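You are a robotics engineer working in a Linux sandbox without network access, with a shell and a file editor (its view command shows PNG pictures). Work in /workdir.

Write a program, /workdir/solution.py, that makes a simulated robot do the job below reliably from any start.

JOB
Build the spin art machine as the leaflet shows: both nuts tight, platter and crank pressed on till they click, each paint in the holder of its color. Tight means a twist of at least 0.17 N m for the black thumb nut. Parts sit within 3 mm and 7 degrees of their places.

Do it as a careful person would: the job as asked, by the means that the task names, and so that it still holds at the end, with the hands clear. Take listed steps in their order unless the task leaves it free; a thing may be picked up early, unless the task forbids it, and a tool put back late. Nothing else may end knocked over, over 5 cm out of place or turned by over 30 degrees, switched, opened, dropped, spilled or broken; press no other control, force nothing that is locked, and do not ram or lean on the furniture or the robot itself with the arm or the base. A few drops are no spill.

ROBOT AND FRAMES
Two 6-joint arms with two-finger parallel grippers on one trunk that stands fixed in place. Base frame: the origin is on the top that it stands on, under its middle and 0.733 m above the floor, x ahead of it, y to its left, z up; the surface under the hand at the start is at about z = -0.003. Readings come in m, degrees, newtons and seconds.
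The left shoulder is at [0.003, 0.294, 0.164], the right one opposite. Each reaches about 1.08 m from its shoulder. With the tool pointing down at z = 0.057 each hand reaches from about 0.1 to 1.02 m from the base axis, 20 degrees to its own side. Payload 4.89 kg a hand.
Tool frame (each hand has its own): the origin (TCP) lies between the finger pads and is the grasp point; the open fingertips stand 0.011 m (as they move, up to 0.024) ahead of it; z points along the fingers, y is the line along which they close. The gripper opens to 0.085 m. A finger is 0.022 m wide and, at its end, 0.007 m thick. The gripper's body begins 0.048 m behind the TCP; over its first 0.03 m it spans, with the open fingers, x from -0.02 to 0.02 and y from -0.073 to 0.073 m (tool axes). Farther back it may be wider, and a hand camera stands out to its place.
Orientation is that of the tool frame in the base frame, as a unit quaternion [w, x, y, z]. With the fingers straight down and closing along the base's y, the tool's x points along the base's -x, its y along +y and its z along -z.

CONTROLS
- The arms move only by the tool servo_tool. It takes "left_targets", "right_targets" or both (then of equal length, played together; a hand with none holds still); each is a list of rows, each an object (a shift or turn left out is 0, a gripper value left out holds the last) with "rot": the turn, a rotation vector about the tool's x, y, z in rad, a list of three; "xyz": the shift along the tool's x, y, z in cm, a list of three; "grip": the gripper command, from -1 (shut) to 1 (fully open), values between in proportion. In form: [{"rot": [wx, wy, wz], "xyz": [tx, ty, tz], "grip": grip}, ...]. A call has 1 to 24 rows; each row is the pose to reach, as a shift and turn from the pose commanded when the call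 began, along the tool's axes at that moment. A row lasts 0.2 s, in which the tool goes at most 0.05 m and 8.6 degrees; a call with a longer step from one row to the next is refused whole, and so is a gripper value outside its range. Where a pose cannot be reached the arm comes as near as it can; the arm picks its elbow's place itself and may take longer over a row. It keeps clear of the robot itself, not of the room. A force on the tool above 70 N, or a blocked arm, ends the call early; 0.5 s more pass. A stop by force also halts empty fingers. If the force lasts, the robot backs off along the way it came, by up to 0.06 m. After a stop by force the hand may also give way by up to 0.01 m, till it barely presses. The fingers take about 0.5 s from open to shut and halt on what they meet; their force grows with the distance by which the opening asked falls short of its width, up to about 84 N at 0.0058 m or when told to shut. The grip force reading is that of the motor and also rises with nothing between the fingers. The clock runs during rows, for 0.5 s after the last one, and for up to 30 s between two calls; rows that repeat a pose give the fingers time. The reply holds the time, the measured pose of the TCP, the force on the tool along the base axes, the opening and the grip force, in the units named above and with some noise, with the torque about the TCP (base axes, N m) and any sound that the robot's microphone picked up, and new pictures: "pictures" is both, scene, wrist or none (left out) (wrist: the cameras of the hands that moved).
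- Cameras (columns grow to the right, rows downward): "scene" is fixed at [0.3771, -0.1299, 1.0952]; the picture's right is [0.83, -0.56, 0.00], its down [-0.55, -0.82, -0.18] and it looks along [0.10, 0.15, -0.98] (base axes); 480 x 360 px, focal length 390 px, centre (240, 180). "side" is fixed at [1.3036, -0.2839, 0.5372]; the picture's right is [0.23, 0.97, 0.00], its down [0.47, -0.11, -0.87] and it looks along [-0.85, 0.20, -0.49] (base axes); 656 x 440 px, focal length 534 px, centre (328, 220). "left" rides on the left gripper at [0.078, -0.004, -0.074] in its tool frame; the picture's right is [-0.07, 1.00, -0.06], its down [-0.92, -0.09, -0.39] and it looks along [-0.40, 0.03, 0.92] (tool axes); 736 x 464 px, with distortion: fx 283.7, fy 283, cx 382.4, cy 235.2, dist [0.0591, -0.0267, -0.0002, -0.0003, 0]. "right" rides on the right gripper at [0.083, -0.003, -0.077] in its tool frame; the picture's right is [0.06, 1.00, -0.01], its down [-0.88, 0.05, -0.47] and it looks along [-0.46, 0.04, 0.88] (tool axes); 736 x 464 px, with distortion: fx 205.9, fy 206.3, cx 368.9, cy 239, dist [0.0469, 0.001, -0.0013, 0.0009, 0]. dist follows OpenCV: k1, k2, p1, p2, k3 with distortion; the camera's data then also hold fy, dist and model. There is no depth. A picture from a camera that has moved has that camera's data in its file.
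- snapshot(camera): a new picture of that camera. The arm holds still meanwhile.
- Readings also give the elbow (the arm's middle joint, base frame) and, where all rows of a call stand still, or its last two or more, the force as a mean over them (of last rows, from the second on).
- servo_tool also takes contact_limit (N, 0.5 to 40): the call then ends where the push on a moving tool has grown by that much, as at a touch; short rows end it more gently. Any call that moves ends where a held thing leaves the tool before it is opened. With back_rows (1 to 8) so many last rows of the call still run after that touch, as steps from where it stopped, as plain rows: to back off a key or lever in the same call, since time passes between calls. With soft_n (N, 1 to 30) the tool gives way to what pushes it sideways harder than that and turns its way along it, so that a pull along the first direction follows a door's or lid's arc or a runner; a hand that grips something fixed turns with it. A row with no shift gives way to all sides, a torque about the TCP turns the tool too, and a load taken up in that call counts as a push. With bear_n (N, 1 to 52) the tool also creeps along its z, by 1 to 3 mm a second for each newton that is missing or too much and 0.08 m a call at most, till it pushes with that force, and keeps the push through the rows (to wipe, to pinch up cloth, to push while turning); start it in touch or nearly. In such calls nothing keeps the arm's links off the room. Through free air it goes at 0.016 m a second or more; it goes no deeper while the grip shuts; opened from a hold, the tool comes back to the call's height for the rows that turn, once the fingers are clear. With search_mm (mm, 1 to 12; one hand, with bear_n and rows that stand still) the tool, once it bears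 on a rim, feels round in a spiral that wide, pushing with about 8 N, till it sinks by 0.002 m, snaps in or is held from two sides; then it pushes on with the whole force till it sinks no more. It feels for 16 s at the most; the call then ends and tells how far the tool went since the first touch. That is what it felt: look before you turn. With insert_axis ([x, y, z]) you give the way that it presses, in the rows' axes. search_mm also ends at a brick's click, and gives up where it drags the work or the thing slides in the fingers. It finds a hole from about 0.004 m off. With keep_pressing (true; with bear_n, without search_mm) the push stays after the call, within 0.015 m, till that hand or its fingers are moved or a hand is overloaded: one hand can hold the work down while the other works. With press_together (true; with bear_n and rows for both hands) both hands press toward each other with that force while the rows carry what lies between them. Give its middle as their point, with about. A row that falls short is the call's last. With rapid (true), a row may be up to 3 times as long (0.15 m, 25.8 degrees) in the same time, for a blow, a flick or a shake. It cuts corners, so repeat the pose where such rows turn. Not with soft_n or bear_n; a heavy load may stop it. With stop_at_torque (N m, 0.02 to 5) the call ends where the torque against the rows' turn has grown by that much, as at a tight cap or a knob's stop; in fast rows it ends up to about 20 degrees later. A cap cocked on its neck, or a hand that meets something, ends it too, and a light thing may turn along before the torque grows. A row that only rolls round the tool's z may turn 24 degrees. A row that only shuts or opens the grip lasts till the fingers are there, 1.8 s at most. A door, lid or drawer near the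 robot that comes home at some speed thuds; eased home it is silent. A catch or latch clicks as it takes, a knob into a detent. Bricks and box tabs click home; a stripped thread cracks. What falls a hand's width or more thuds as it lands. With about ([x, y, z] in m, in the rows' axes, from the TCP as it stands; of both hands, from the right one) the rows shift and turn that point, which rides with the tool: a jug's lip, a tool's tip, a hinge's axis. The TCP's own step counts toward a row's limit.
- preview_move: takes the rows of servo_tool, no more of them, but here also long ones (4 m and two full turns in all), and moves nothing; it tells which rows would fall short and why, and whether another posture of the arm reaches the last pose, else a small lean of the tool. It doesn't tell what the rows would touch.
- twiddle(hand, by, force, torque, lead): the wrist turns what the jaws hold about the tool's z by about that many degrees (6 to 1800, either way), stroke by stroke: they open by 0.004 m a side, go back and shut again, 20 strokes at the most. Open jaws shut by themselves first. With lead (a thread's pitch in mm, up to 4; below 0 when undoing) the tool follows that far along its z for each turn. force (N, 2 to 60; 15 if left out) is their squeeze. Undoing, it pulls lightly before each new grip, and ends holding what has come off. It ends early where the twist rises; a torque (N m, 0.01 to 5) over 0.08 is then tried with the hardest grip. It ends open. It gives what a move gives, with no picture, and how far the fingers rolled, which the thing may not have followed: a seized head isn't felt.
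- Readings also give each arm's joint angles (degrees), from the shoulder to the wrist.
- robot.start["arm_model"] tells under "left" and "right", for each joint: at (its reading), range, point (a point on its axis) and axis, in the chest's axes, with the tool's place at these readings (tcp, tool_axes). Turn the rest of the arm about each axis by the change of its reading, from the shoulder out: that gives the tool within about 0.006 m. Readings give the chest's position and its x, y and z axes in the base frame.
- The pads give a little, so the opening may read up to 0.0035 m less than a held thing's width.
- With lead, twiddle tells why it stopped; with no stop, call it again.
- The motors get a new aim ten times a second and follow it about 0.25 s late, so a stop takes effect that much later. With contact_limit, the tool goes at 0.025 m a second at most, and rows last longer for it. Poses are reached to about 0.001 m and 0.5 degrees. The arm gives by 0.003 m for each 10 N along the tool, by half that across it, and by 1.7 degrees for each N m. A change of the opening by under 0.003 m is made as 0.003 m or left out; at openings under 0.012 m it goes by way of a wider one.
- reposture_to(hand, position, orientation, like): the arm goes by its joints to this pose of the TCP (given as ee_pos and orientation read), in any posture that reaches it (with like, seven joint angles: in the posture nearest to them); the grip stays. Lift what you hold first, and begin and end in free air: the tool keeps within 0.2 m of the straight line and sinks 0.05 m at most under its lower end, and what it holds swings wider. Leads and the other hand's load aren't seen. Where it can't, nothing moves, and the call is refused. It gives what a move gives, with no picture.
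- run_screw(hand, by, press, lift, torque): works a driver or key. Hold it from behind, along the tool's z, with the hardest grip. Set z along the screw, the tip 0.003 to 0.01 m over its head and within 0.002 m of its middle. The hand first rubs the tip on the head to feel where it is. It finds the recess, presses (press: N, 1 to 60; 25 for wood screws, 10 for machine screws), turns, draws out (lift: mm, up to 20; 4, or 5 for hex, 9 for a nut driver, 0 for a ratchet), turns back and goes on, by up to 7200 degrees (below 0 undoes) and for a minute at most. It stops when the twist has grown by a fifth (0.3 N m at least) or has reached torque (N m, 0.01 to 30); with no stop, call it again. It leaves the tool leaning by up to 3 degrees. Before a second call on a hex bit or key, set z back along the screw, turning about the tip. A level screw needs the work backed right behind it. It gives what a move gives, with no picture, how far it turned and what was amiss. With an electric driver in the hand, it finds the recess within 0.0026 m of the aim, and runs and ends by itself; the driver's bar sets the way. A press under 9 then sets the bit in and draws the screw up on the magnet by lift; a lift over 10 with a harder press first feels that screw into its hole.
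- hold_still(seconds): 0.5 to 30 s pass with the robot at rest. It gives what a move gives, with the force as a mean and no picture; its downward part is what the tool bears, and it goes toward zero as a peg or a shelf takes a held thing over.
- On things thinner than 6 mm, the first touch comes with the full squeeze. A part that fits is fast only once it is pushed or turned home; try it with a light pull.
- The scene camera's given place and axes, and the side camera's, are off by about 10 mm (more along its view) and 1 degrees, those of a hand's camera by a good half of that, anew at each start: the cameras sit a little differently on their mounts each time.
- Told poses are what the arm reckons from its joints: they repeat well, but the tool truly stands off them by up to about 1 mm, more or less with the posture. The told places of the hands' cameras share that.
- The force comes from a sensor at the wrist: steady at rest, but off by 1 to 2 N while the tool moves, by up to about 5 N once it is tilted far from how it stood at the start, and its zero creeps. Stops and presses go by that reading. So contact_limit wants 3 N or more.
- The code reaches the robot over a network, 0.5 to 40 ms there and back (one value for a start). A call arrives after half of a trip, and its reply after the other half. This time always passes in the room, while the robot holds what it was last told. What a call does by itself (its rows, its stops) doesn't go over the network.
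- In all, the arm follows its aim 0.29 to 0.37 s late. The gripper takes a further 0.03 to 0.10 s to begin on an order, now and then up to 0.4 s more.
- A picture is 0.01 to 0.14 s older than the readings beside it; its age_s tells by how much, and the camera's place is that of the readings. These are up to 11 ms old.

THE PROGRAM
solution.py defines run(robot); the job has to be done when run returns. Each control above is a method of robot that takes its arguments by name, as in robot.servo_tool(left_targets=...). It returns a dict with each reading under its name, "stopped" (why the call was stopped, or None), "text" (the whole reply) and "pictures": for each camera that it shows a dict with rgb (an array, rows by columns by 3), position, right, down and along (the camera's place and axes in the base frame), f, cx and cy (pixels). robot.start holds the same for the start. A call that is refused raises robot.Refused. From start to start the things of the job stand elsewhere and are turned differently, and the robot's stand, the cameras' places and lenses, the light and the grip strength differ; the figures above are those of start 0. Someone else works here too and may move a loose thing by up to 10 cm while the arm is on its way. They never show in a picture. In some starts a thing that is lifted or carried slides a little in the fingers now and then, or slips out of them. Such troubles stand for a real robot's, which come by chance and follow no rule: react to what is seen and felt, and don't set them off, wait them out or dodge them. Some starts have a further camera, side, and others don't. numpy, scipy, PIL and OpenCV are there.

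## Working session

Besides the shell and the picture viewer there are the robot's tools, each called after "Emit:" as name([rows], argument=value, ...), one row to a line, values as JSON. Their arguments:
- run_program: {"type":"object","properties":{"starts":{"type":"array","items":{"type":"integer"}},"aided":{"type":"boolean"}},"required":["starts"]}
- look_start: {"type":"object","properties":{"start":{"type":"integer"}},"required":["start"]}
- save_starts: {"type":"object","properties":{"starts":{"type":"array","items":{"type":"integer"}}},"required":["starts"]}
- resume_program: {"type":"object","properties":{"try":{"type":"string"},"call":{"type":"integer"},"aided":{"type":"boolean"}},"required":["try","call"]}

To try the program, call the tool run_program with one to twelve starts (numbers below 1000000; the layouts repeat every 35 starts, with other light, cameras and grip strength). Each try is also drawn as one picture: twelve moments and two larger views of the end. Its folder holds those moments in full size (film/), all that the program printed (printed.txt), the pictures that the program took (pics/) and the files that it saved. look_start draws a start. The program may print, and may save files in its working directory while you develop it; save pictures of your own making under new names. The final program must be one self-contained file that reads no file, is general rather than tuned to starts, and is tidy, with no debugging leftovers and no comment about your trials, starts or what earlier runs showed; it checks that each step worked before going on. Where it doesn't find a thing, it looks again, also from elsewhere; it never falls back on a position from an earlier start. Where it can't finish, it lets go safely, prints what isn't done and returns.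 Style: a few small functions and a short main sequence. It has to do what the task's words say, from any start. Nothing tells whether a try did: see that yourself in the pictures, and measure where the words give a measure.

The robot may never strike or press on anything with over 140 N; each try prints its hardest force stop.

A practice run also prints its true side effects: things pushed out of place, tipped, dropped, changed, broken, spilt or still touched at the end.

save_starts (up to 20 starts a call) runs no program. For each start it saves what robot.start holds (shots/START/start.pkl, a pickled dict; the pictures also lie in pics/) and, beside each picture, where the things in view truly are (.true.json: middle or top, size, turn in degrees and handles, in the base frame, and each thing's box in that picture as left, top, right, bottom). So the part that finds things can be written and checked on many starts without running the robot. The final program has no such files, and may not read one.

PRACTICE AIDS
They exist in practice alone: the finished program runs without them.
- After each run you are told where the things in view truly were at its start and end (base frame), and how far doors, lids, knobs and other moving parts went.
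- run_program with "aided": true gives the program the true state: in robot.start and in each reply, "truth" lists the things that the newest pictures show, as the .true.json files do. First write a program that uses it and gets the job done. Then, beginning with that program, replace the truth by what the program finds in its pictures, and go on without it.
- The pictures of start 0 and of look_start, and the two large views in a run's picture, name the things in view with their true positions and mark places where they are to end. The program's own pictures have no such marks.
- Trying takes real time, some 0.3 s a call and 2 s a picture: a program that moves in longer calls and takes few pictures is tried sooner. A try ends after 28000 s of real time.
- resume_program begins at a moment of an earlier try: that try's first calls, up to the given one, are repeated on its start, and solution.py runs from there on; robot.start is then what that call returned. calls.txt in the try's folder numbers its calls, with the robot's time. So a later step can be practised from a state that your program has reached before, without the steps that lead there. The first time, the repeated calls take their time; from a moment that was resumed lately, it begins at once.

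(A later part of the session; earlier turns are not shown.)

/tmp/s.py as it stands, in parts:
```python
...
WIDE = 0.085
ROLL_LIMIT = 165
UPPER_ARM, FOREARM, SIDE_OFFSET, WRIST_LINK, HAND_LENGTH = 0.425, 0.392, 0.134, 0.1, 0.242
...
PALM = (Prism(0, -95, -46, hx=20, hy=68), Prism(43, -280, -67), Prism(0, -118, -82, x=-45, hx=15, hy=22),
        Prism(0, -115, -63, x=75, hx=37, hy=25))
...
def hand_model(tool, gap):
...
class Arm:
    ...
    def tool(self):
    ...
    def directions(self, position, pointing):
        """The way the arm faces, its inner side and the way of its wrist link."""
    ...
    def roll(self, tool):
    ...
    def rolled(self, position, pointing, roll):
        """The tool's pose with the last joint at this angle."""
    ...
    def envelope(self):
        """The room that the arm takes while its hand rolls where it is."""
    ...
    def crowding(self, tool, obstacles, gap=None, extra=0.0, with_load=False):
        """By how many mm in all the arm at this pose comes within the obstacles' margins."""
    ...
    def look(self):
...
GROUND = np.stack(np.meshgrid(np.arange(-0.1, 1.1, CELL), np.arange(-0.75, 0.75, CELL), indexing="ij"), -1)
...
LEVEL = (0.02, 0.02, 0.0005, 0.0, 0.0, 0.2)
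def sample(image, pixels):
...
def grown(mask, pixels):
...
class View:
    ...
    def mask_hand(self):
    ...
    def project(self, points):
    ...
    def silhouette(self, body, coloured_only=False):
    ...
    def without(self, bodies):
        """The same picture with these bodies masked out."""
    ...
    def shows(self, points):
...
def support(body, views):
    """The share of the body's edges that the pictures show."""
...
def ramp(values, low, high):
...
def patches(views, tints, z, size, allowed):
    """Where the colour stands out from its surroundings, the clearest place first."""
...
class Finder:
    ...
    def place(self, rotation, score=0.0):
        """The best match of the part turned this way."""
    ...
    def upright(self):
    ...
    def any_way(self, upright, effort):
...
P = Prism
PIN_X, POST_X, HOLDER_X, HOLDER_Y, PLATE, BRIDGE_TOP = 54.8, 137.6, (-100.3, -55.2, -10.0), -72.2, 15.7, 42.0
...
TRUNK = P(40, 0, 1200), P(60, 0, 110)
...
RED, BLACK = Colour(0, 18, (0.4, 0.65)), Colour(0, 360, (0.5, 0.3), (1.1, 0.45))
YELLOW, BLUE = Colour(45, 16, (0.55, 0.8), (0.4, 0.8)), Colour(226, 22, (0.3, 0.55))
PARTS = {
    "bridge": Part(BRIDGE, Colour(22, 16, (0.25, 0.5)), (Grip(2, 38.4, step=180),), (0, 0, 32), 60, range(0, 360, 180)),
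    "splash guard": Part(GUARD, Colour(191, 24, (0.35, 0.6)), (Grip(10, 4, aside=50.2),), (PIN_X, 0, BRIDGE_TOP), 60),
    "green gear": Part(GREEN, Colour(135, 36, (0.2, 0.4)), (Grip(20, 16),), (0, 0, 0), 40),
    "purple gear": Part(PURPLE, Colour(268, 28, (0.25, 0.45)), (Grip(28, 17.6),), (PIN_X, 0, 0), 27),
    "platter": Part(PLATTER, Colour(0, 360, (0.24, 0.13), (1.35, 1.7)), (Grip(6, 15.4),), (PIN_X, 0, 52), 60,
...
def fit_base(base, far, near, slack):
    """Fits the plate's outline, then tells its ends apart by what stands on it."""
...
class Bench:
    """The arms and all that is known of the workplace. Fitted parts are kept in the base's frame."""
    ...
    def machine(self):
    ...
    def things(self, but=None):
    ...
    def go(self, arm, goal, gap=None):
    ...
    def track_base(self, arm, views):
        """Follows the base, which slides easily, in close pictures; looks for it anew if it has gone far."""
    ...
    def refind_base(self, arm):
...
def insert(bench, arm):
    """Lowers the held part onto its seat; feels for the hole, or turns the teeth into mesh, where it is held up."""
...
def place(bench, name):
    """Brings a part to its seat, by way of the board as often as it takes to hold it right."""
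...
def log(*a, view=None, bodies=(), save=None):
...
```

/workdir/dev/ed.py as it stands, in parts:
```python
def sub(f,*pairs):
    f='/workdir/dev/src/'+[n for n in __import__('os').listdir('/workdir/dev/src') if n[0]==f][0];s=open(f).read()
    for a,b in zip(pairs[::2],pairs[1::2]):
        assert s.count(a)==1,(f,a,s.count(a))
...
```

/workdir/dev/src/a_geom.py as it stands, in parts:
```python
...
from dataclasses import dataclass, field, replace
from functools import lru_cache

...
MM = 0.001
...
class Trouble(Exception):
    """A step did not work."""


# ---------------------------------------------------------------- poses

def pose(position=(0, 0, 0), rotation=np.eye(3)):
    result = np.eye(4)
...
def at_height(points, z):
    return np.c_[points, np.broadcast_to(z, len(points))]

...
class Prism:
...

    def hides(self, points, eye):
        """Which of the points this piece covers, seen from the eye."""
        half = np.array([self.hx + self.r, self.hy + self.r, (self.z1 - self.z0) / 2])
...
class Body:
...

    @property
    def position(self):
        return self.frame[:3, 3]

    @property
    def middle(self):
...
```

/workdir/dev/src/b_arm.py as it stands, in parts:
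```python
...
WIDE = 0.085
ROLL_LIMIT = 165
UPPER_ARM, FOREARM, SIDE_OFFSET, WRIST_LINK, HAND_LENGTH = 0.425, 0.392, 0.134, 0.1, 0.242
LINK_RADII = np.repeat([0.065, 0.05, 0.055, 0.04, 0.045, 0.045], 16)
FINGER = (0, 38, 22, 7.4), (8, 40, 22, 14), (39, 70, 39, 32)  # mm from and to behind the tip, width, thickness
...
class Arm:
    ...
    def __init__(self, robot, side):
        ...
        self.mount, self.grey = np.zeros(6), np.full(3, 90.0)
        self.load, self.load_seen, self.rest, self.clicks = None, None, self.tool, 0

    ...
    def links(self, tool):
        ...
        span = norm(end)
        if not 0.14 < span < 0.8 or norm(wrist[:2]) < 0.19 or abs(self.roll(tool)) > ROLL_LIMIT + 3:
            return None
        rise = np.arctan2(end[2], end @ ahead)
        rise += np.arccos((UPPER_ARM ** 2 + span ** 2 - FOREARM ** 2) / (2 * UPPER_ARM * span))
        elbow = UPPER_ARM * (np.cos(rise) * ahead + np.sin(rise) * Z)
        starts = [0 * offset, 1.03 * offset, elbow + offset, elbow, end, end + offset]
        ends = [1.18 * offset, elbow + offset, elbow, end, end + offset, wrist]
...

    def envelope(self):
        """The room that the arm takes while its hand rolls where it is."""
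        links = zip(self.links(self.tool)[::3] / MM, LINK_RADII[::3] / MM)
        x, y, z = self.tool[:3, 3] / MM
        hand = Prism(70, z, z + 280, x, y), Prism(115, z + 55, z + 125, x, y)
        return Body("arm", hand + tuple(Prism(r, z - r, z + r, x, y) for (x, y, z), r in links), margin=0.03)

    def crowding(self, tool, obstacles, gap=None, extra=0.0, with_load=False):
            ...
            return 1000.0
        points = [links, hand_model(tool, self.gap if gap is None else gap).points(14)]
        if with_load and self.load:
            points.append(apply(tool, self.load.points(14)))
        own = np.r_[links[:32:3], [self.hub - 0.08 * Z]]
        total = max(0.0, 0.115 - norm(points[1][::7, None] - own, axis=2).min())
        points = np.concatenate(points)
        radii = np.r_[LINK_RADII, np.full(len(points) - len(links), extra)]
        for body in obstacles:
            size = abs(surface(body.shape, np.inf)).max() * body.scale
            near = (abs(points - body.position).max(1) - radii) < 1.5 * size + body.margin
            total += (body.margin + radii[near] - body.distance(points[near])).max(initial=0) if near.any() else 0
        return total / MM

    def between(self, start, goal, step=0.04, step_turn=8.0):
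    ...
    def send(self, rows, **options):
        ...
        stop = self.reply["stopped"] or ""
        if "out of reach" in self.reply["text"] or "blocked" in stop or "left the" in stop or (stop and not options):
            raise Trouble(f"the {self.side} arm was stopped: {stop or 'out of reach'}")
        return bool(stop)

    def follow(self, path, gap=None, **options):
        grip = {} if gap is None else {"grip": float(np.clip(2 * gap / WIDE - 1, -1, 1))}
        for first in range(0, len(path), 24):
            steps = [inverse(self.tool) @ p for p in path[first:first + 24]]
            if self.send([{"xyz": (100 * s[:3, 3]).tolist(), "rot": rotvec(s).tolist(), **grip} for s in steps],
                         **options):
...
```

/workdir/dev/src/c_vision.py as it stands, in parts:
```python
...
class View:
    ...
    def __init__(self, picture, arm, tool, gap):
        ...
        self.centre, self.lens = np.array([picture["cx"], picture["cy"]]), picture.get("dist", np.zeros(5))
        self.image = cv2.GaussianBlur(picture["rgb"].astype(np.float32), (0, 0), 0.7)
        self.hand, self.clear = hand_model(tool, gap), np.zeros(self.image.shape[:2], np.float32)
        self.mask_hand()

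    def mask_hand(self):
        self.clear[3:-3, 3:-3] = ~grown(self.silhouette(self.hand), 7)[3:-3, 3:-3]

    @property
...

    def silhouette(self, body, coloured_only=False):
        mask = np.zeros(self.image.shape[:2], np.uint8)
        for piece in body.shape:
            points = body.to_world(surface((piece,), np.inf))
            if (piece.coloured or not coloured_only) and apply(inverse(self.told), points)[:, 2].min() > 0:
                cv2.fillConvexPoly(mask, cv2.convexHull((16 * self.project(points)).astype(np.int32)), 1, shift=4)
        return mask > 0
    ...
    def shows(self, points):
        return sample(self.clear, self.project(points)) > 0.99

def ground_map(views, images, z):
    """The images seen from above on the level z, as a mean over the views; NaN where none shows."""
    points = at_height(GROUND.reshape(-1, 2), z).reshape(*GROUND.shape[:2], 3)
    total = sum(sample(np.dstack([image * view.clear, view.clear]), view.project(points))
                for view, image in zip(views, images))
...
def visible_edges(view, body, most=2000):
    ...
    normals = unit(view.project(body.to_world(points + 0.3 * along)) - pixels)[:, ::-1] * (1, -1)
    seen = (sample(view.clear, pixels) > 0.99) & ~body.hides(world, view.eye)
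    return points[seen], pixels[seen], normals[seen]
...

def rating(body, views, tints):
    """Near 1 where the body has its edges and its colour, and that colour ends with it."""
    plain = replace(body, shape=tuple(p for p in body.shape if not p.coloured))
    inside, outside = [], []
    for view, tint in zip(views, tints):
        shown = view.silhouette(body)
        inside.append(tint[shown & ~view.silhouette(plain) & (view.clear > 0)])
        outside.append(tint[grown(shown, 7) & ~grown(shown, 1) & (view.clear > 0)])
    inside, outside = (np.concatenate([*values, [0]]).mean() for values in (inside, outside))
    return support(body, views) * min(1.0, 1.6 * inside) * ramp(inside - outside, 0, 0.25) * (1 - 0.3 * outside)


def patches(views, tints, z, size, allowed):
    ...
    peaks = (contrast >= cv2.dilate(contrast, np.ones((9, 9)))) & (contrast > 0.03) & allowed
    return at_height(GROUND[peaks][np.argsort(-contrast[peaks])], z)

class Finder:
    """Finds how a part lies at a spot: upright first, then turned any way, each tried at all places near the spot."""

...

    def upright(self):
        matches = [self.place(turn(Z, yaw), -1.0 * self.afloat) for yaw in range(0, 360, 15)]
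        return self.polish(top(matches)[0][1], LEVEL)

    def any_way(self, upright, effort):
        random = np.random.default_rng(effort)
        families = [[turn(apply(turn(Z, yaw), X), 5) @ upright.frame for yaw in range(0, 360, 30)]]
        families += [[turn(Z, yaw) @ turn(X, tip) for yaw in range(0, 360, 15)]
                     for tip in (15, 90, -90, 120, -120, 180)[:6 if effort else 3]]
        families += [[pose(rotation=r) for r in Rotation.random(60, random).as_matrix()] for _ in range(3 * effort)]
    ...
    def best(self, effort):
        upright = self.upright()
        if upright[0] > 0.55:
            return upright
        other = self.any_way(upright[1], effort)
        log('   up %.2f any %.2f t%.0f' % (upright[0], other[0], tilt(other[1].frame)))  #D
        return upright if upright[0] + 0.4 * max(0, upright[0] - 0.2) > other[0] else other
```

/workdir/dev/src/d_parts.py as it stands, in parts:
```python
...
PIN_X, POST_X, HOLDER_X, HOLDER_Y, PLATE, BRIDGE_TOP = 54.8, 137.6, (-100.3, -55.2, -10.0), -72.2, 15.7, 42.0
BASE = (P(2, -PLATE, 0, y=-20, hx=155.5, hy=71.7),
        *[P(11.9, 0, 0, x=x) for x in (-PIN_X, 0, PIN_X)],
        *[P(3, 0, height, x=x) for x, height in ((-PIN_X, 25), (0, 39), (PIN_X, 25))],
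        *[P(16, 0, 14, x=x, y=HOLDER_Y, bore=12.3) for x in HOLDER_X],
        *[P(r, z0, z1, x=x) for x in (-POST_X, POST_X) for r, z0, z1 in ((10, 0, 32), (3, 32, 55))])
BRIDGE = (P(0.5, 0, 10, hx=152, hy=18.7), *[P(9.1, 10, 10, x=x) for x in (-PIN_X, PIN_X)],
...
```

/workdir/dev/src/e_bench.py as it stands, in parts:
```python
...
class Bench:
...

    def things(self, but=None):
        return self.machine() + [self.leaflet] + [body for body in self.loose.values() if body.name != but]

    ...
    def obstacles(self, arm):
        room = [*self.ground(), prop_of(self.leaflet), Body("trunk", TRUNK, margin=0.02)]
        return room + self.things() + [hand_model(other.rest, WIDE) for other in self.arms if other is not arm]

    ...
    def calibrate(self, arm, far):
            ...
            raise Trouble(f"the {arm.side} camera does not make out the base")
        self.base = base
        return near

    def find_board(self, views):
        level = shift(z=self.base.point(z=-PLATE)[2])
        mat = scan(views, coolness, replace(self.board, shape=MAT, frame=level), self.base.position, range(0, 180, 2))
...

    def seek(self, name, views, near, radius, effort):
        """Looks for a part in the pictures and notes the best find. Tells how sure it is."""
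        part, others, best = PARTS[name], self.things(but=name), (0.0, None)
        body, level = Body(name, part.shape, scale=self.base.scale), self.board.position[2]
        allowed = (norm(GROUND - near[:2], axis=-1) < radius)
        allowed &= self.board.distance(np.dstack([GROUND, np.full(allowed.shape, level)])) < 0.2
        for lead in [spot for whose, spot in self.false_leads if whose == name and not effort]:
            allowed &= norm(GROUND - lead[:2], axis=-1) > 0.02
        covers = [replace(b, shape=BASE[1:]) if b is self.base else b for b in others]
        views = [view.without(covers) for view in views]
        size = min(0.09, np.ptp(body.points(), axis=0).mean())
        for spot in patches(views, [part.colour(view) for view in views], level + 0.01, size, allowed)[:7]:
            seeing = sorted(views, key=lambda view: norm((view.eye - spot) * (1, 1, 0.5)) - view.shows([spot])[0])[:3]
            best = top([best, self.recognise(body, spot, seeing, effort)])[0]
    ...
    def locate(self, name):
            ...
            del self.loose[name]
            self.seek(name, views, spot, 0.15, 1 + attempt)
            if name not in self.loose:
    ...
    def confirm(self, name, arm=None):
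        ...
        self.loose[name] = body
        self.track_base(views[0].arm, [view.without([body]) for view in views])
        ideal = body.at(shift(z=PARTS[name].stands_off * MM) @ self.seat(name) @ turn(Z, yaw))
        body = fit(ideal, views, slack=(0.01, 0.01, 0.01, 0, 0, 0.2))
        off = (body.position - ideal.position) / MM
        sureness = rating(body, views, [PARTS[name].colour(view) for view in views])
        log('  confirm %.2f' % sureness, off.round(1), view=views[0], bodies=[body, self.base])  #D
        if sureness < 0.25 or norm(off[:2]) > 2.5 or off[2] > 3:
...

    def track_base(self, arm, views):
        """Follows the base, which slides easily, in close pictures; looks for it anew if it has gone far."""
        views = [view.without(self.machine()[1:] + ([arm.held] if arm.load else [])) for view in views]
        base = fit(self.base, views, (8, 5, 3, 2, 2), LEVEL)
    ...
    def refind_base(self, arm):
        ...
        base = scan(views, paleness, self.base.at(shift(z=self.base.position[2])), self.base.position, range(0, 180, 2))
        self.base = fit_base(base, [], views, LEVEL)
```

```bash
cd /workdir/dev; grep -A14 "^ 305 .*TROUBLE" ../runs/011_start4/log.txt | cut -c1-130 | tail -14;  grep -B8 "^ 335 .*grasp" ../runs/011_start4/log.txt | cut -c1-130; python - <<'E'
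from rv import *
b=rbench(11,4,335)
V=[rview(b,c) for c in sorted(b.pic) if 305<c<=335]
print([c for c in sorted(b.pic) if 305<c<=335])
p=np.array([0.552,-0.261,0.018])
grid([draw(v,[],p,0.03,250,1.6) for v in V],cols=6)
E
```

```text
 307  552 inspect [ 0.513 -0.27   0.01 ] right cost 5 [-0. -0. -1.]
 314  560    up 0.42 any 0.60 t180
 314  560   seek first nut [ 0.548 -0.262] 0.60 (array([ 0.5514, -0.2617,  0.0178]), 180)
 314  560 inspect [ 0.551 -0.262  0.01 ] right cost 5 [-0. -0. -1.]
 321  570    up 0.48 any 0.53 t1
 321  570   seek first nut [ 0.548 -0.262] 0.48 (array([ 0.551 , -0.2617,  0.0168]), 0)
 321  570    up 0.32 any 0.53 t57
 321  570   seek first nut [ 0.672 -0.274] 0.53 (array([ 0.6771, -0.2826,  0.0197]), 57)
 321  570 inspect [ 0.677 -0.283  0.01 ] right cost 6 [-0. -0. -1.]
 328  586    up 0.38 any 0.43 t6
 328  586   seek first nut [ 0.548 -0.262] 0.38 (array([ 0.5519, -0.2616,  0.018 ]), 0)
 328  586    up 0.06 any 0.31 t37
 328  586   seek first nut [ 0.676 -0.27 ] 0.38 (array([ 0.5519, -0.2616,  0.018 ]), 0)
 328  586    up 0.10 any 0.09 t89
 328  586   seek first nut [ 0.692 -0.246] 0.38 (array([ 0.5519, -0.2616,  0.018 ]), 0)
 328  586    up 0.01 any 0.02 t70
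 328  586   seek first nut [ 0.64  -0.218] 0.38 (array([ 0.5519, -0.2616,  0.018 ]), 0)
 328  586    up 0.01 any 0.00 t58
 328  586   seek first nut [ 0.6   -0.246] 0.38 (array([ 0.5519, -0.2616,  0.018 ]), 0)
 328  586 inspect [ 0.552 -0.262  0.01 ] right cost 5 [-0. -0. -1.]
 335  624    up 0.55 any 0.61 t1
 335  624   seek first nut [ 0.548 -0.262] 0.55 (array([ 0.5512, -0.2618,  0.0166]), 0)
 335  624 grasp first nut at [ 0.5512 -0.2618  0.0091] tilt 0 right cost 5.9 pitch 0 tooltilt 0 gripz 4 crowd 0.0
[310, 312, 314, 317, 319, 321, 324, 326, 328, 331, 333, 335]
```

View /workdir/dev/v.png

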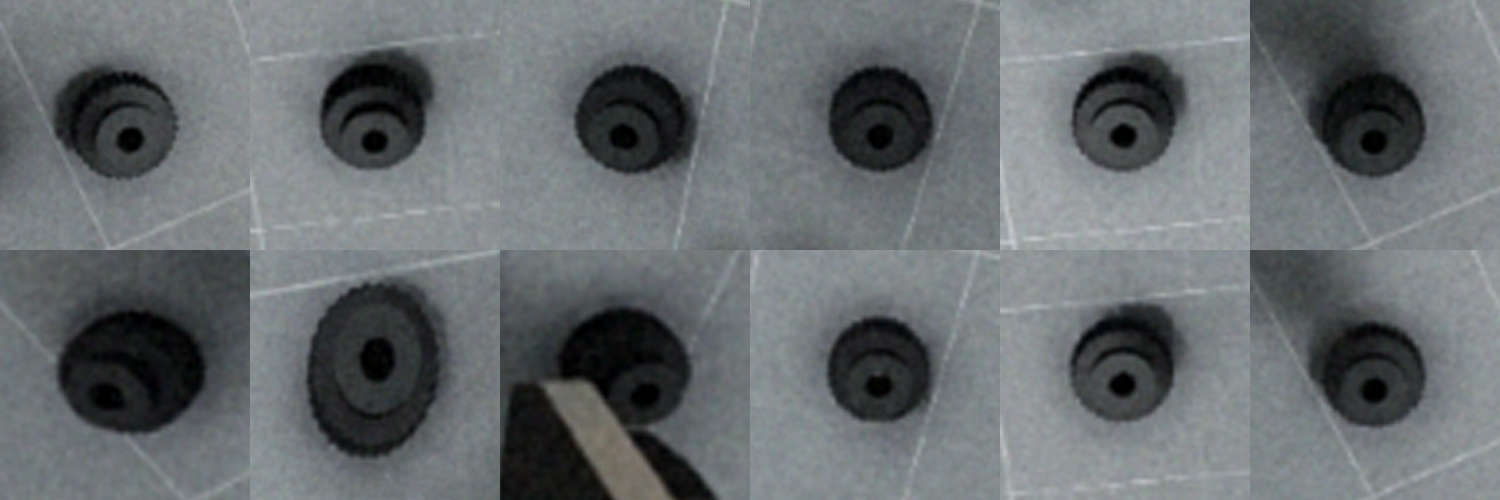

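```bash
cd /workdir/dev; python - <<'E'
from ed import sub
sub('a','from functools import lru_cache','from functools import cached_property, lru_cache',
'''    @property
    def middle(self):
        points = self.points()
        return (points.min(0) + points.max(0)) / 2
''','''    @cached_property
    def bounds(self):
        points = self.points()
        return np.array([points.min(0), points.max(0)])

    @property
    def middle(self):
        return self.bounds.mean(0)
''',
'''    def hides(self, points, eye):
        local, eye =''','''    def intrusion(self, points, radii):
        """How far balls at these points come within the margin."""
        near = (abs(points - self.middle) - 0.55 * np.ptp(self.bounds, axis=0)).max(1) < radii + self.margin
        return max(0.0, (self.margin + radii[near] - self.distance(points[near])).max()) if near.any() else 0.0

    def hides(self, points, eye):
        local, eye =''')
sub('b','''        self.load, self.load_seen, self.rest, self.clicks = None, None, self.tool, 0''',
'''        self.load, self.rest, self.clicks, self.dead_ends = None, self.tool, 0, []''',
'''    def envelope(self):
        """The room that the arm takes while its hand rolls where it is."""
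        links = zip(self.links(self.tool)[::3] / MM, LINK_RADII[::3] / MM)
        x, y, z = self.tool[:3, 3] / MM
        hand = Prism(70, z, z + 280, x, y), Prism(115, z + 55, z + 125, x, y)
        return Body("arm", hand + tuple(Prism(r, z - r, z + r, x, y) for (x, y, z), r in links), margin=0.03)
''','''    def envelope(self, tool):
        """The room that the arm takes while its hand points down and rolls at this place."""
        links = zip(self.links(tool)[::4] / MM, LINK_RADII[::4] / MM)
        x, y, z = tool[:3, 3] / MM
        ends = Prism(70, z, z + 280, x, y), Prism(115, z + 55, z + 125, x, y), Prism(80, 0, 230, *self.hub[:2] / MM)
        return Body("arm", ends + tuple(Prism(r, z - r, z + r, x, y) for (x, y, z), r in links), margin=0.03)
''',
'''        points = [links, hand_model(tool, self.gap if gap is None else gap).points(14)]
        if with_load and self.load:
            points.append(apply(tool, self.load.points(14)))
        own = np.r_[links[:32:3], [self.hub - 0.08 * Z]]
        total = max(0.0, 0.115 - norm(points[1][::7, None] - own, axis=2).min())
        points = np.concatenate(points)
        radii = np.r_[LINK_RADII, np.full(len(points) - len(links), extra)]
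        for body in obstacles:
            size = abs(surface(body.shape, np.inf)).max() * body.scale
            near = (abs(points - body.position).max(1) - radii) < 1.5 * size + body.margin
            total += (body.margin + radii[near] - body.distance(points[near])).max(initial=0) if near.any() else 0
        return total / MM
''','''        hand = hand_model(tool, self.gap if gap is None else gap).points(14)
        own = np.r_[links[:32:3], [self.hub - 0.08 * Z]]
        total = max(0.0, 0.115 - norm(hand[::7, None] - own, axis=2).min())
        total += max(0.0, CAMERA_ROOM - norm(links[48:80] - apply(tool, CAMERA), axis=1).min())
        total += sum(0.01 for end in self.dead_ends if norm((end - tool)[:3] * (1, 1, 1, 10)) < 1)
        points = np.concatenate([links, hand] + ([apply(tool, self.load.points(14))] if with_load and self.load else []))
        radii = np.r_[LINK_RADII, np.full(len(points) - len(links), extra)]
        return (total + sum(body.intrusion(points, radii) for body in obstacles)) / MM
''','''LINK_RADII =''','''CAMERA, CAMERA_ROOM = (0.09, 0, -0.11), 0.12
LINK_RADII =''')
E
cat > t20.py <<'E'
from off import *
import re
D=pickle.load(open('/workdir/runs/012_start4/prev.pkl','rb'))
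class R: start=tr.start(4)
b=Bench(R);A={a.side:a for a in b.arms}
for a in b.arms: a.rest=a.rolled(a.hub+apply(turn(Z,-a.sign*25),(0.27,a.sign*0.134,0.39)),-Z,0)
out=[];ok=[]
for s,path,r in D:
    m=re.search(r'\(row (\d+): (.*?)[;(]',r['text']);a=A[s];o=[x for x in b.arms if x is not a][0]
    k=int(m.group(1))-1 if m else -1;p=path[k];ah,inw,link=a.directions(p[:3,3],p[:3,2]);L=a.links(p)
    if L is None: print('none',k,p[:3,3],norm((p[:3,3]-HAND_LENGTH*p[:3,2]-a.hub)[:2]));continue
    j6=np.degrees(np.arccos(p[:3,2]@inw));pit=np.degrees(np.arctan2(p[:3,2]@ah,-p[2,2]));cd=norm(L[48:80]-apply(p,CAMERA),axis=1).min()
    cr=a.crowding(p,[Body("trunk",TRUNK,margin=0.02),o.envelope(o.rest)],WIDE)
    if not m: ok.append((round(cd,3),round(cr),round(j6)));continue
    if 'joint 6' in m.group(2): continue
    out.append('%s side %.0f roll %.0f cam %.3f crowd %.0f'%(m.group(2)[-9:],j6,a.roll(p),cd,cr))
print(' | '.join(sorted(out)));print(np.array(sorted(ok)[:8]).tolist(),sum(o[1]>0 for o in ok),len(ok))
E
python t20.py
```

```text
none 5 [0.48899038 0.48650704 0.22841877] 0.23072413361923336
 its end  side 106 roll -88 cam 0.080 crowd 74 |  its end  side 134 roll 98 cam 0.026 crowd 114 | ot's body side 100 roll -67 cam 0.168 crowd 72 | ot's body side 125 roll -51 cam 0.080 crowd 62 | ot's body side 138 roll 120 cam 0.206 crowd 57 | ot's body side 139 roll -109 cam 0.106 crowd 60 | ot's body side 151 roll -68 cam 0.152 crowd 0 | ot's body side 159 roll -73 cam 0.077 crowd 43 | ot's body side 159 roll -73 cam 0.083 crowd 37 | ot's body side 162 roll -84 cam 0.103 crowd 17 | ot's body side 38 roll 104 cam 0.200 crowd 0 | ot's body side 72 roll -56 cam 0.160 crowd 74 | ot's body side 72 roll 52 cam 0.156 crowd 62 | ot's body side 84 roll 41 cam 0.148 crowd 39 | ot's body side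 90 roll 11 cam 0.134 crowd 107 | ot's body side 92 roll 135 cam 0.208 crowd 86 | ot's body side 95 roll 18 cam 0.130 crowd 58 | other arm side 112 roll -31 cam 0.108 crowd 73 | other arm side 120 roll 18 cam 0.129 crowd 48 | other arm side 121 roll 15 cam 0.102 crowd 56 | other arm side 130 roll -33 cam 0.074 crowd 50 | other arm side 148 roll 12 cam 0.087 crowd 97 | other arm side 154 roll -26 cam 0.096 crowd 107 | other arm side 155 roll 98 cam 0.177 crowd 80 | other arm side 54 roll 116 cam 0.209 crowd 28 | other arm side 60 roll 105 cam 0.200 crowd 37 | other arm side 65 roll -153 cam 0.227 crowd 28 | other arm side 90 roll 40 cam 0.147 crowd 22 | other arm side 91 roll -93 cam 0.167 crowd 4 | other arm side 95 roll -14 cam 0.134 crowd 32 | other arm side 96 roll 97 cam 0.164 crowd 58
[[0.045, 81.0, 144.0], [0.052, 68.0, 154.0], [0.055, 65.0, 138.0], [0.059, 61.0, 163.0], [0.063, 57.0, 139.0], [0.065, 55.0, 147.0], [0.067, 53.0, 133.0], [0.067, 53.0, 143.0]] 48 289
```

```bash
cd /workdir/runs; ls 011_start31/film | tr '\n' ' '; python - <<'E'
import cv2,glob,sys
sys.path.insert(0,'/workdir/dev')
from vw import grid
ims=[]
for s in 31,14,1:
    f=sorted(glob.glob('011_start%d/film/*'%s));ims+= [cv2.resize(cv2.imread(g)[...,::-1],(520,390)) for g in (f[-2:] if s==31 else f[-1:])]
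grid(ims,cols=2)
E
```

```text
00_0s.png 01_24s.png 02_65s.png 03_89s.png 04_114s.png 05_178s.png 06_249s.png 07_318s.png 08_407s.png 09_602s.png 10_882s.png 11_1020s.png 
```

View /workdir/dev/v.png

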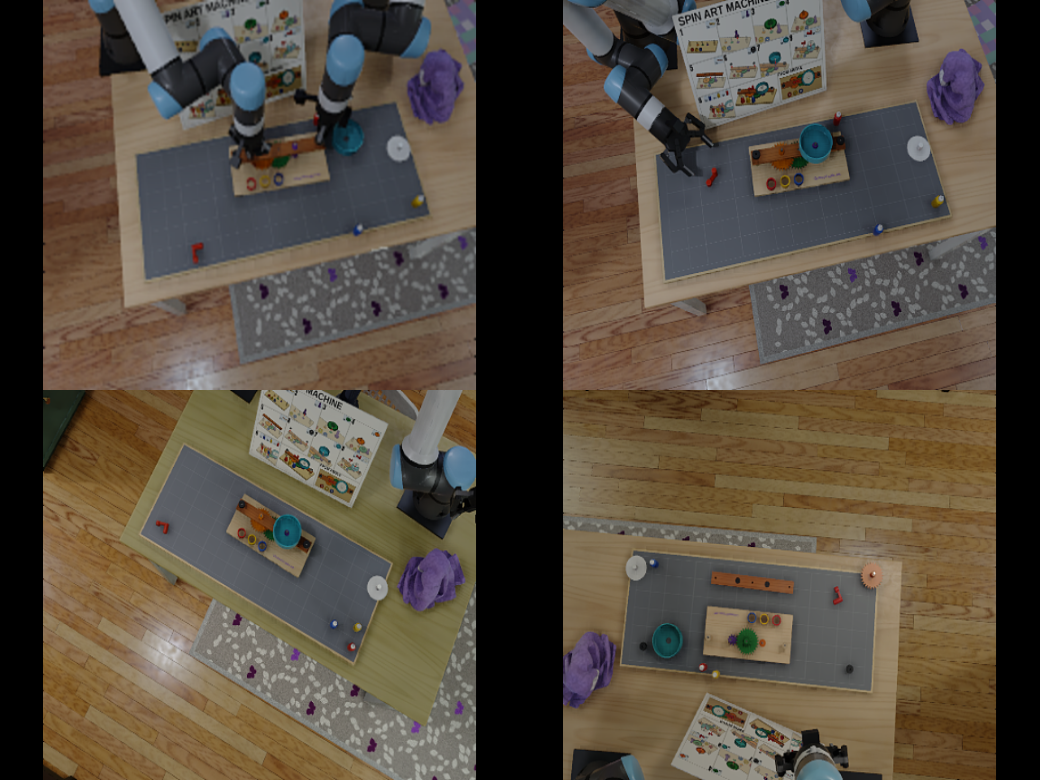

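```bash
cd /workdir/dev; python - <<'E'
from ed import sub
sub('b','''        if not 0.14 < span < 0.8 or norm(wrist[:2]) < 0.19 or abs(self.roll(tool)) > ROLL_LIMIT + 3:
            return None
''','''        if not 0.14 < span < 0.8 or norm(wrist[:2]) < 0.19 or abs(inward @ tool[:3, 2]) > 0.85:
            return None
''','''        starts = [0 * offset''','''        upright = np.array([ahead, Z])
        if heading(upright @ link) - heading(upright @ (end - elbow)) > 174 or abs(self.roll(tool)) > ROLL_LIMIT:
            return None
        starts = [0 * offset''','ROLL_LIMIT = 165','ROLL_LIMIT = 168','(0.09, 0, -0.11), 0.12','(0.09, 0, -0.11), 0.09',
'''        own = np.r_[links[:32:3], [self.hub - 0.08 * Z]]
        total = max(0.0, 0.115 - norm(hand[::7, None] - own, axis=2).min())
''','''        own = np.r_[links[:32:3], [self.hub - 0.07 * Z, self.hub - 0.13 * Z]]
        total = max(0.0, 0.115 - norm(hand[::7, None] - own, axis=2).min())
        total += max(0.0, 0.16 - norm(links[64::3, None] - own, axis=2).min())
''',
'''        if "out of reach" in self.reply["text"] or "blocked" in stop or "left the" in stop or (stop and not options):
            raise Trouble(f"the {self.side} arm was stopped: {stop or 'out of reach'}")
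        return bool(stop)
''','''        if "left the tool" in stop:
            raise Slip(f"something slipped out of the {self.side} hand")
        if "out of reach" in self.reply["text"] or "blocked" in stop or (stop and not options):
            self.dead_ends.append(self.tool)
            raise Trouble(f"the {self.side} arm was stopped: {stop or 'out of reach'}")
        return bool(stop)
''',
'''        for first in range(0, len(path), 24):
            steps = [inverse(self.tool) @ p for p in path[first:first + 24]]
''','''        for first in range(0, len(path), 22):
            steps = [inverse(self.tool) @ p for p in path[first:first + 22]]
''')
sub('a','''    """A step did not work."""
''','''    """A step did not work."""


class Slip(Trouble):
    """The held part has left the fingers."""
''')
sub('c','''        self.image = cv2.GaussianBlur(picture["rgb"].astype(np.float32), (0, 0), 0.7)
        self.hand, self.clear = hand_model(tool, gap), np.zeros(self.image.shape[:2], np.float32)
        self.mask_hand()
''','''        self.rgb, self.hand = picture["rgb"], hand_model(tool, gap)
        self.clear = np.zeros(self.rgb.shape[:2], np.uint8)
        self.mask_hand()

    @property
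    @lru_cache(4)
    def image(self):
        return cv2.GaussianBlur(self.rgb.astype(np.float32), (0, 0), 0.7)
''','''    def silhouette(self, body, coloured_only=False):
        mask = np.zeros(self.image.shape[:2], np.uint8)
        for piece in body.shape:
            points = body.to_world(surface((piece,), np.inf))
            if (piece.coloured or not coloured_only) and apply(inverse(self.told), points)[:, 2].min() > 0:
''','''    def silhouette(self, body):
        mask = 0 * self.clear
        for piece in body.shape:
            points = body.to_world(surface((piece,), np.inf))
            points = points[apply(inverse(self.told), points)[:, 2] > 0.005]
            if len(points) and piece not in PALM[1:]:
''','''sample(self.clear, self.project(points)) > 0.99''','''sample(self.clear, self.project(points)) > 0''',
'(sample(view.clear, pixels) > 0.99)','view.shows(world)',
'''def rating(body, views, tints):
    """Near 1 where the body has its edges and its colour, and that colour ends with it."""
    plain = replace(body, shape=tuple(p for p in body.shape if not p.coloured))
    inside, outside = [], []
    for view, tint in zip(views, tints):
        shown = view.silhouette(body)
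        inside.append(tint[shown & ~view.silhouette(plain) & (view.clear > 0)])
        outside.append(tint[grown(shown, 7) & ~grown(shown, 1) & (view.clear > 0)])
    inside, outside = (np.concatenate([*values, [0]]).mean() for values in (inside, outside))
    return support(body, views) * min(1.0, 1.6 * inside) * ramp(inside - outside, 0, 0.25) * (1 - 0.3 * outside)
''','''def colouring(body, views, tints):
    """The mean tint within the body's outline and round it, and the share of the body that is in sight."""
    plain = replace(body, shape=tuple(p for p in body.shape if not p.coloured))
    inside, outside, in_sight = [[0]], [[0]], [[0]]
    for view, tint in zip(views, tints):
        shown = view.silhouette(body)
        inside.append(tint[shown & ~view.silhouette(plain) & (view.clear > 0)])
        outside.append(tint[grown(shown, 7) & ~grown(shown, 1) & (view.clear > 0)])
        in_sight.append(view.clear[shown])
    return [np.concatenate(values).mean() for values in (inside, outside, in_sight)]


def presence(body, views, colour):
    """Near 1 where the body has its edges and its colour."""
    return support(body, views) * ramp(colouring(body, views, map(colour, views))[0], 0, 0.4)


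def rating(body, views, tints):
    """Near 1 where the body is in full sight with its edges and its colour, and that colour ends with it."""
    inside, outside, in_sight = colouring(body, views, tints)
    stands_out = ramp(inside, 0, 0.62) * ramp(inside - outside, 0, 0.25) * (1 - 0.3 * outside)
    return support(body, views) * stands_out * ramp(in_sight, 0.1, 0.6)
''',
'''    def upright(self):
        matches = [self.place(turn(Z, yaw), -1.0 * self.afloat) for yaw in range(0, 360, 15)]
''','''    def level(self, flip):
        matches = [self.place(turn(Z, yaw) @ turn(X, flip), -1.0 * self.afloat) for yaw in range(0, 360, 15)]
''','for tip in (15, 90, -90, 120, -120, 180)[:6 if effort else 3]]','for tip in (15, 90, -90, 115, -115, 135, 152)[:7 if effort else 3]]',
'''        upright = self.upright()
        if upright[0] > 0.55:
            return upright
        other = self.any_way(upright[1], effort)
        log('   up %.2f any %.2f t%.0f' % (upright[0], other[0], tilt(other[1].frame)))  #D
        return upright if upright[0] + 0.4 * max(0, upright[0] - 0.2) > other[0] else other
''','''        level = top([self.level(flip) for flip in (0, 180)[:1 + effort]])[0]
        if level[0] > 0.55:
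            return level
        other = self.any_way(level[1], effort)
        log('   up %.2f any %.2f t%.0f' % (level[0], other[0], tilt(other[1].frame)))  #D
        return level if level[0] + 0.4 * max(0, level[0] - 0.2) > other[0] else other
''','def any_way(self, upright, effort):','def any_way(self, level, effort):','5) @ upright.frame for','5) @ level.frame for',
'upright first, then turned','level first, then turned')
E
cat t9.py; cat t6.py; cat par.sh; cat plan.py
```

```text
# close looks only, spot from patches near truth
exec(open('off.py').read())
LIKELY=0.01;ims=[];keys=sys.argv[2].split(',')
for n in (sorted(RUNS) if len(sys.argv)<4 else eval(sys.argv[3]))[int(sys.argv[1])::2]:
    V,T,arms,base,board,C=setup(n)
    class R: start=tr.start(n)
    B=Bench(R);B.arms=list(arms.values());B.base=levelled(base);B.board=board;B.leaflet=B.leaflet.at(shift(x=-3)@B.leaflet.frame);o=[]
    for t in T:
        vs=[v for v in V if v.tag==t['name']+' %.3f %.3f'%tuple(t['centre'][:2])]
        name=[k for k in PARTS if k.replace('first ','') in t['name']]
        if not vs or not name or not any(k in name[0] for k in keys): continue
        name=name[0];B.loose={};DBG.clear();t0=time.time();r=B.seek(name,vs,np.array(t['centre']),.035,1);b=B.loose.get(name)
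        u=[d.strip() for d in DBG if ' up ' in d][:1]
        if b is None: continue
        d=norm(b.middle[:2]-t['centre'][:2])/MM;bad=r<.45 or d>(2 if name!='crank' and t['tilt']<2 else 10) or abs(tilt(b.frame)-t['tilt'])>4
        o.append('%s %.2f'%(name[:6],r)+(' BAD d%.0f t%.0f/%d'%(d,tilt(b.frame),t['tilt']) if bad else '')+(' (%s /%d %.0fs)'%(u[0],t['tilt'],time.time()-t0) if u else ''))
        if bad: ims+=[draw(v,[b],t['centre'],0.022 if 'nut' in name else 0.05,150,1.6) for v in vs]
    print(n,' | '.join(o),flush=True)
pickle.dump(ims,open('ims%s.pkl'%sys.argv[1],'wb'))
exec(open('off.py').read())
ims=[];close=len(sys.argv)>2 and sys.argv[2]=='close'
for n in (sorted(RUNS) if len(sys.argv)<4 else eval(sys.argv[3]))[int(sys.argv[1])::2]:
    V,T,arms,base,board,C=setup(n);g=lambda k:[t for t in T if k in t['name']][0]
    class R: start=tr.start(n)
    B=Bench(R);B.arms=list(arms.values());B.base=levelled(base);S=[v for v in V if v.tag in('high','cal','survey')]
    t0=time.time();B.find_leaflet(S);B.find_board(S);t1=time.time();DBG.clear()
    e=lambda p,F,k:'%s %s %.1f'%(k,((p[:2]-g(k)['centre'][:2])*1e3).round(),wrap(heading(F[:3,0])-g(k)['yaw'],180))
    rates={};seek=B.seek
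    def sk(name,*a): rates[name]=seek(name,*a)
    B.seek=sk;B.take_stock(S);o=[]
    for name in PARTS:
        ts=[t for t in T if (name if 'nut' not in name else 'nut') in t['name']];b=B.loose.get(name)
        if b is None: o.append(name+' MISSING');continue
        t=min(ts,key=lambda t:norm(b.middle[:2]-t['centre'][:2]));d=norm(b.middle[:2]-t['centre'][:2])/MM
        if d>8 or abs(tilt(b.frame)-t['tilt'])>20 or rates[name]<.3: o.append('%s %.2f d%.0f t%.0f/%d'%(name,rates[name],d,tilt(b.frame),t['tilt']))
        vs=[v for v in V if v.tag==t['name']+' %.3f %.3f'%tuple(t['centre'][:2])]
        if close and vs:
            del B.loose[name];sk(name,vs,np.array(t['centre']),.15,1);b=B.loose.get(name)
            if b is None: o.append('CLOSE %s MISSING %.2f'%(name,rates[name]));continue
            d=norm(b.middle[:2]-t['centre'][:2])/MM
            if d>(2 if name!='crank' and t['tilt']<2 else 8) or abs(tilt(b.frame)-t['tilt'])>3 or rates[name]<.45:
                o.append('CLOSE %s %.2f d%.0f t%.0f/%d'%(name,rates[name],d,tilt(b.frame),t['tilt']));ims+=[draw(v,[b],t['centre'],0.022 if 'nut' in name else 0.05,150,1.6) for v in vs]
    print(n,e(B.board.position,B.board.frame,'board'),e((B.leaflet.frame@inverse(LEAFLET_LEAN))[:3,3],B.leaflet.frame,'leaflet'),'%.0f+%.0fs'%(t1-t0,time.time()-t1),' | '.join(o),flush=True)
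pickle.dump(ims,open('ims%s.pkl'%sys.argv[1],'wb'))
export OMP_NUM_THREADS=1 OPENBLAS_NUM_THREADS=1
f=$1; shift; python $f 0 "$@" > o0 2>&1 & python $f 1 "$@" > o1 2>&1; wait; cat o0 o1
exec(open('off.py').read())
def bench(n):
    class R: start=tr.start(n)
    B=Bench(R);B.base,B.board,B.leaflet,B.loose,rests=pickle.load(open('cal/bench%d.pkl'%n,'rb'))
    for a,r in zip(B.arms,rests): a.rest=r
    return B
def topview(B,poses=(),k=380):
    im=np.full((480,520,3),255,'u1');px=lambda p:(int(260-p[1]*k),int(420-p[0]*k))
    for b in [B.board]+B.things()+[o for o in B.obstacles(B.arms[0]) if o.name in('trunk',"leaflet's prop")]:
        for p in b.points(): cv2.circle(im,px(p),1,(0,0,0) if 'leaf' not in b.name else (int(p[2]*900),0,255-int(p[2]*900)),-1)
    for arm,tool in poses:
        L=arm.links(tool)
        if L is None: continue
        for p,r in list(zip(L,LINK_RADII))[::3]: cv2.circle(im,px(p),int(r*k),(255,0,0) if B.leaflet.distance(p)<r else (0,160,0))
        for p in hand_model(tool,.03).points(14): cv2.circle(im,px(p),0,(0,100,200))
    return im
```

```bash
cd /workdir/dev; python - <<'E'
from ed import sub
sub('c',' and piece not in PALM[1:]:',':','''        self.clear[3:-3, 3:-3] = ~grown(self.silhouette(self.hand), 7)[3:-3, 3:-3]
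''','''        fingers = self.silhouette(replace(self.hand, shape=self.hand.shape[:-3]))
        self.clear[3:-3, 3:-3] = ~grown(fingers, 7)[3:-3, 3:-3]
''','''    """The images seen from above on the level z, as a mean over the views; NaN where none shows."""
    points = at_height(GROUND.reshape(-1, 2), z).reshape(*GROUND.shape[:2], 3)
''','''    """The images seen from above at the heights z, as a mean over the views; NaN where none shows."""
    points = at_height(GROUND, z)
''','''    return at_height(GROUND[peaks][np.argsort(-contrast[peaks])], z)''','''    return at_height(GROUND, z)[peaks][np.argsort(-contrast[peaks])]''')
sub('a','''    return np.c_[points, np.broadcast_to(z, len(points))]''','''    return np.concatenate([points, np.broadcast_to(z, points.shape[:-1])[..., None]], -1)''')
sub('e','[hand_model(other.rest, WIDE) for other','[other.envelope(other.rest) for other',
'''    def seek(self, name, views, near, radius, effort):''','''    def relief(self):
        """For each cell of the ground, the height at which a part would lie there."""
        heights = np.full(GROUND.shape[:2], self.board.position[2])
        for body in self.machine():
            flat = body.to_model(at_height(GROUND, 0))[..., :2]
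            for piece in (piece for piece in body.shape if piece.r + piece.hx - piece.bore > 30):
                over = piece.distance(at_height(flat, piece.z1)) < 2
                heights[over] = np.maximum(heights[over], body.point(z=piece.z1)[2])
        return heights

    def seek(self, name, views, near, radius, effort):''',
'''        part, others, best = PARTS[name], self.things(but=name), (0.0, None)
        body, level = Body(name, part.shape, scale=self.base.scale), self.board.position[2]
        allowed = (norm(GROUND - near[:2], axis=-1) < radius)
        allowed &= self.board.distance(np.dstack([GROUND, np.full(allowed.shape, level)])) < 0.2
''','''        part, best = PARTS[name], (0.0, None)
        body = Body(name, part.shape, scale=self.base.scale)
        allowed = (norm(GROUND - near[:2], axis=-1) < radius) & (self.board.distance(at_height(GROUND, 0)) < 0.2)
''','''        covers = [replace(b, shape=BASE[1:]) if b is self.base else b for b in others]
''','''        covers = [self.leaflet] + [other for other in self.loose.values() if other.name != name]
        covers += [other for other in self.machine()[1:] if PARTS[other.name].colour == part.colour]
        covers += [replace(self.base, shape=HOLDERS)] * (part.colour in (RED, YELLOW, BLUE, BLACK))
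''','''        for spot in patches(views, [part.colour(view) for view in views], level + 0.01, size, allowed)[:7]:
''','''        for spot in patches(views, map(part.colour, views), self.relief() + 0.01, size, allowed)[:4 if effort else 7]:
''',
'''    def things(self, but=None):
        return self.machine() + [self.leaflet] + [body for body in self.loose.values() if body.name != but]''',
'''    def things(self):
        return [*self.machine(), self.leaflet, *self.loose.values()]''',
'self.seek(name, views, spot, 0.15, 1 + attempt)','self.seek(name, views, spot, 0.15, 1 + attempt // 3)',
'''        self.track_base(views[0].arm, [view.without([body]) for view in views])
''','''        if not self.track_base([view.without([body]) for view in views]):
            self.refind_base(views[0].arm)
''','''rating(body, views, [PARTS[name].colour(view) for view in views])
        log('  confirm''','''presence(body, views, PARTS[name].colour)
        log('  confirm''',
'''    def track_base(self, arm, views):
        """Follows the base, which slides easily, in close pictures; looks for it anew if it has gone far."""
''','''    def track_base(self, views):
        """Follows the base, which slides easily, in close pictures. Tells whether it was made out."""
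        arm = views[0].arm
''','''            self.base = base
            return True
        self.refind_base(arm)
        return False
''','''            self.base = base
        return self.base is base
''','''        self.base = fit_base(base, [], views, LEVEL)''','''        base = fit_base(base, [], views, LEVEL)
        log('  base refound', ((base.position - self.base.position) / MM).round(1), '%.1f deg sup %.2f' % (angle_between(base.frame, self.base.frame), support(replace(base, shape=BASE[:1]), views)), view=views[0], bodies=[base])  #D
        if support(replace(base, shape=BASE[:1]), views) < LIKELY:
            raise Trouble("the base is not to be made out")
        self.base = base

    def hover(self, arm, aim, gap=None):
        """Goes to the pose that aim() gives over the base, and brings the base's place up to date from there."""
        self.go(arm, aim(), gap)
        if not self.track_base([arm.look()]):
            self.refind_base(arm)
            self.go(arm, aim(), gap)''')
sub('d','''BASE = (P(2''','''HOLDERS = tuple(P(16, 0, 14, x=x, y=HOLDER_Y, bore=12.3) for x in HOLDER_X)
BASE = (P(2''','''        *[P(16, 0, 14, x=x, y=HOLDER_Y, bore=12.3) for x in HOLDER_X],
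''','''        *HOLDERS,
''')
E
(/usr/bin/time -v bash par.sh t6.py x "[13,9,2,12]" 2>&1 | egrep -v "^\s+[A-Z]|^$" ; time bash par.sh t9.py nut,crank,platter "[9,12,2,19]") 2>&1 | cut -c1-330
```

```text
bash: line 283: /usr/bin/time: No such file or directory
9 first  0.69 (up 0.37 any 0.69 t90 /90 4s) | first  0.68 | platte 0.67 | crank 0.65 (up 0.20 any 0.65 t93 /92 4s)
2 first  0.63 | first  0.69 | platte 0.74 (up 0.38 any 0.74 t17 /18 4s) | crank 0.64 (up 0.27 any 0.64 t90 /90 4s)
12 first  0.58 | first  0.72 (up 0.37 any 0.72 t91 /90 3s) | platte 0.75 | crank 0.61 (up 0.26 any 0.61 t89 /90 4s)
19 first  0.63 | first  0.53 (up 0.26 any 0.53 t91 /90 4s) | platte 0.69 | crank 0.60 (up 0.25 any 0.60 t93 /90 4s)

real	0m19.644s
user	0m36.871s
sys	0m0.955s
```

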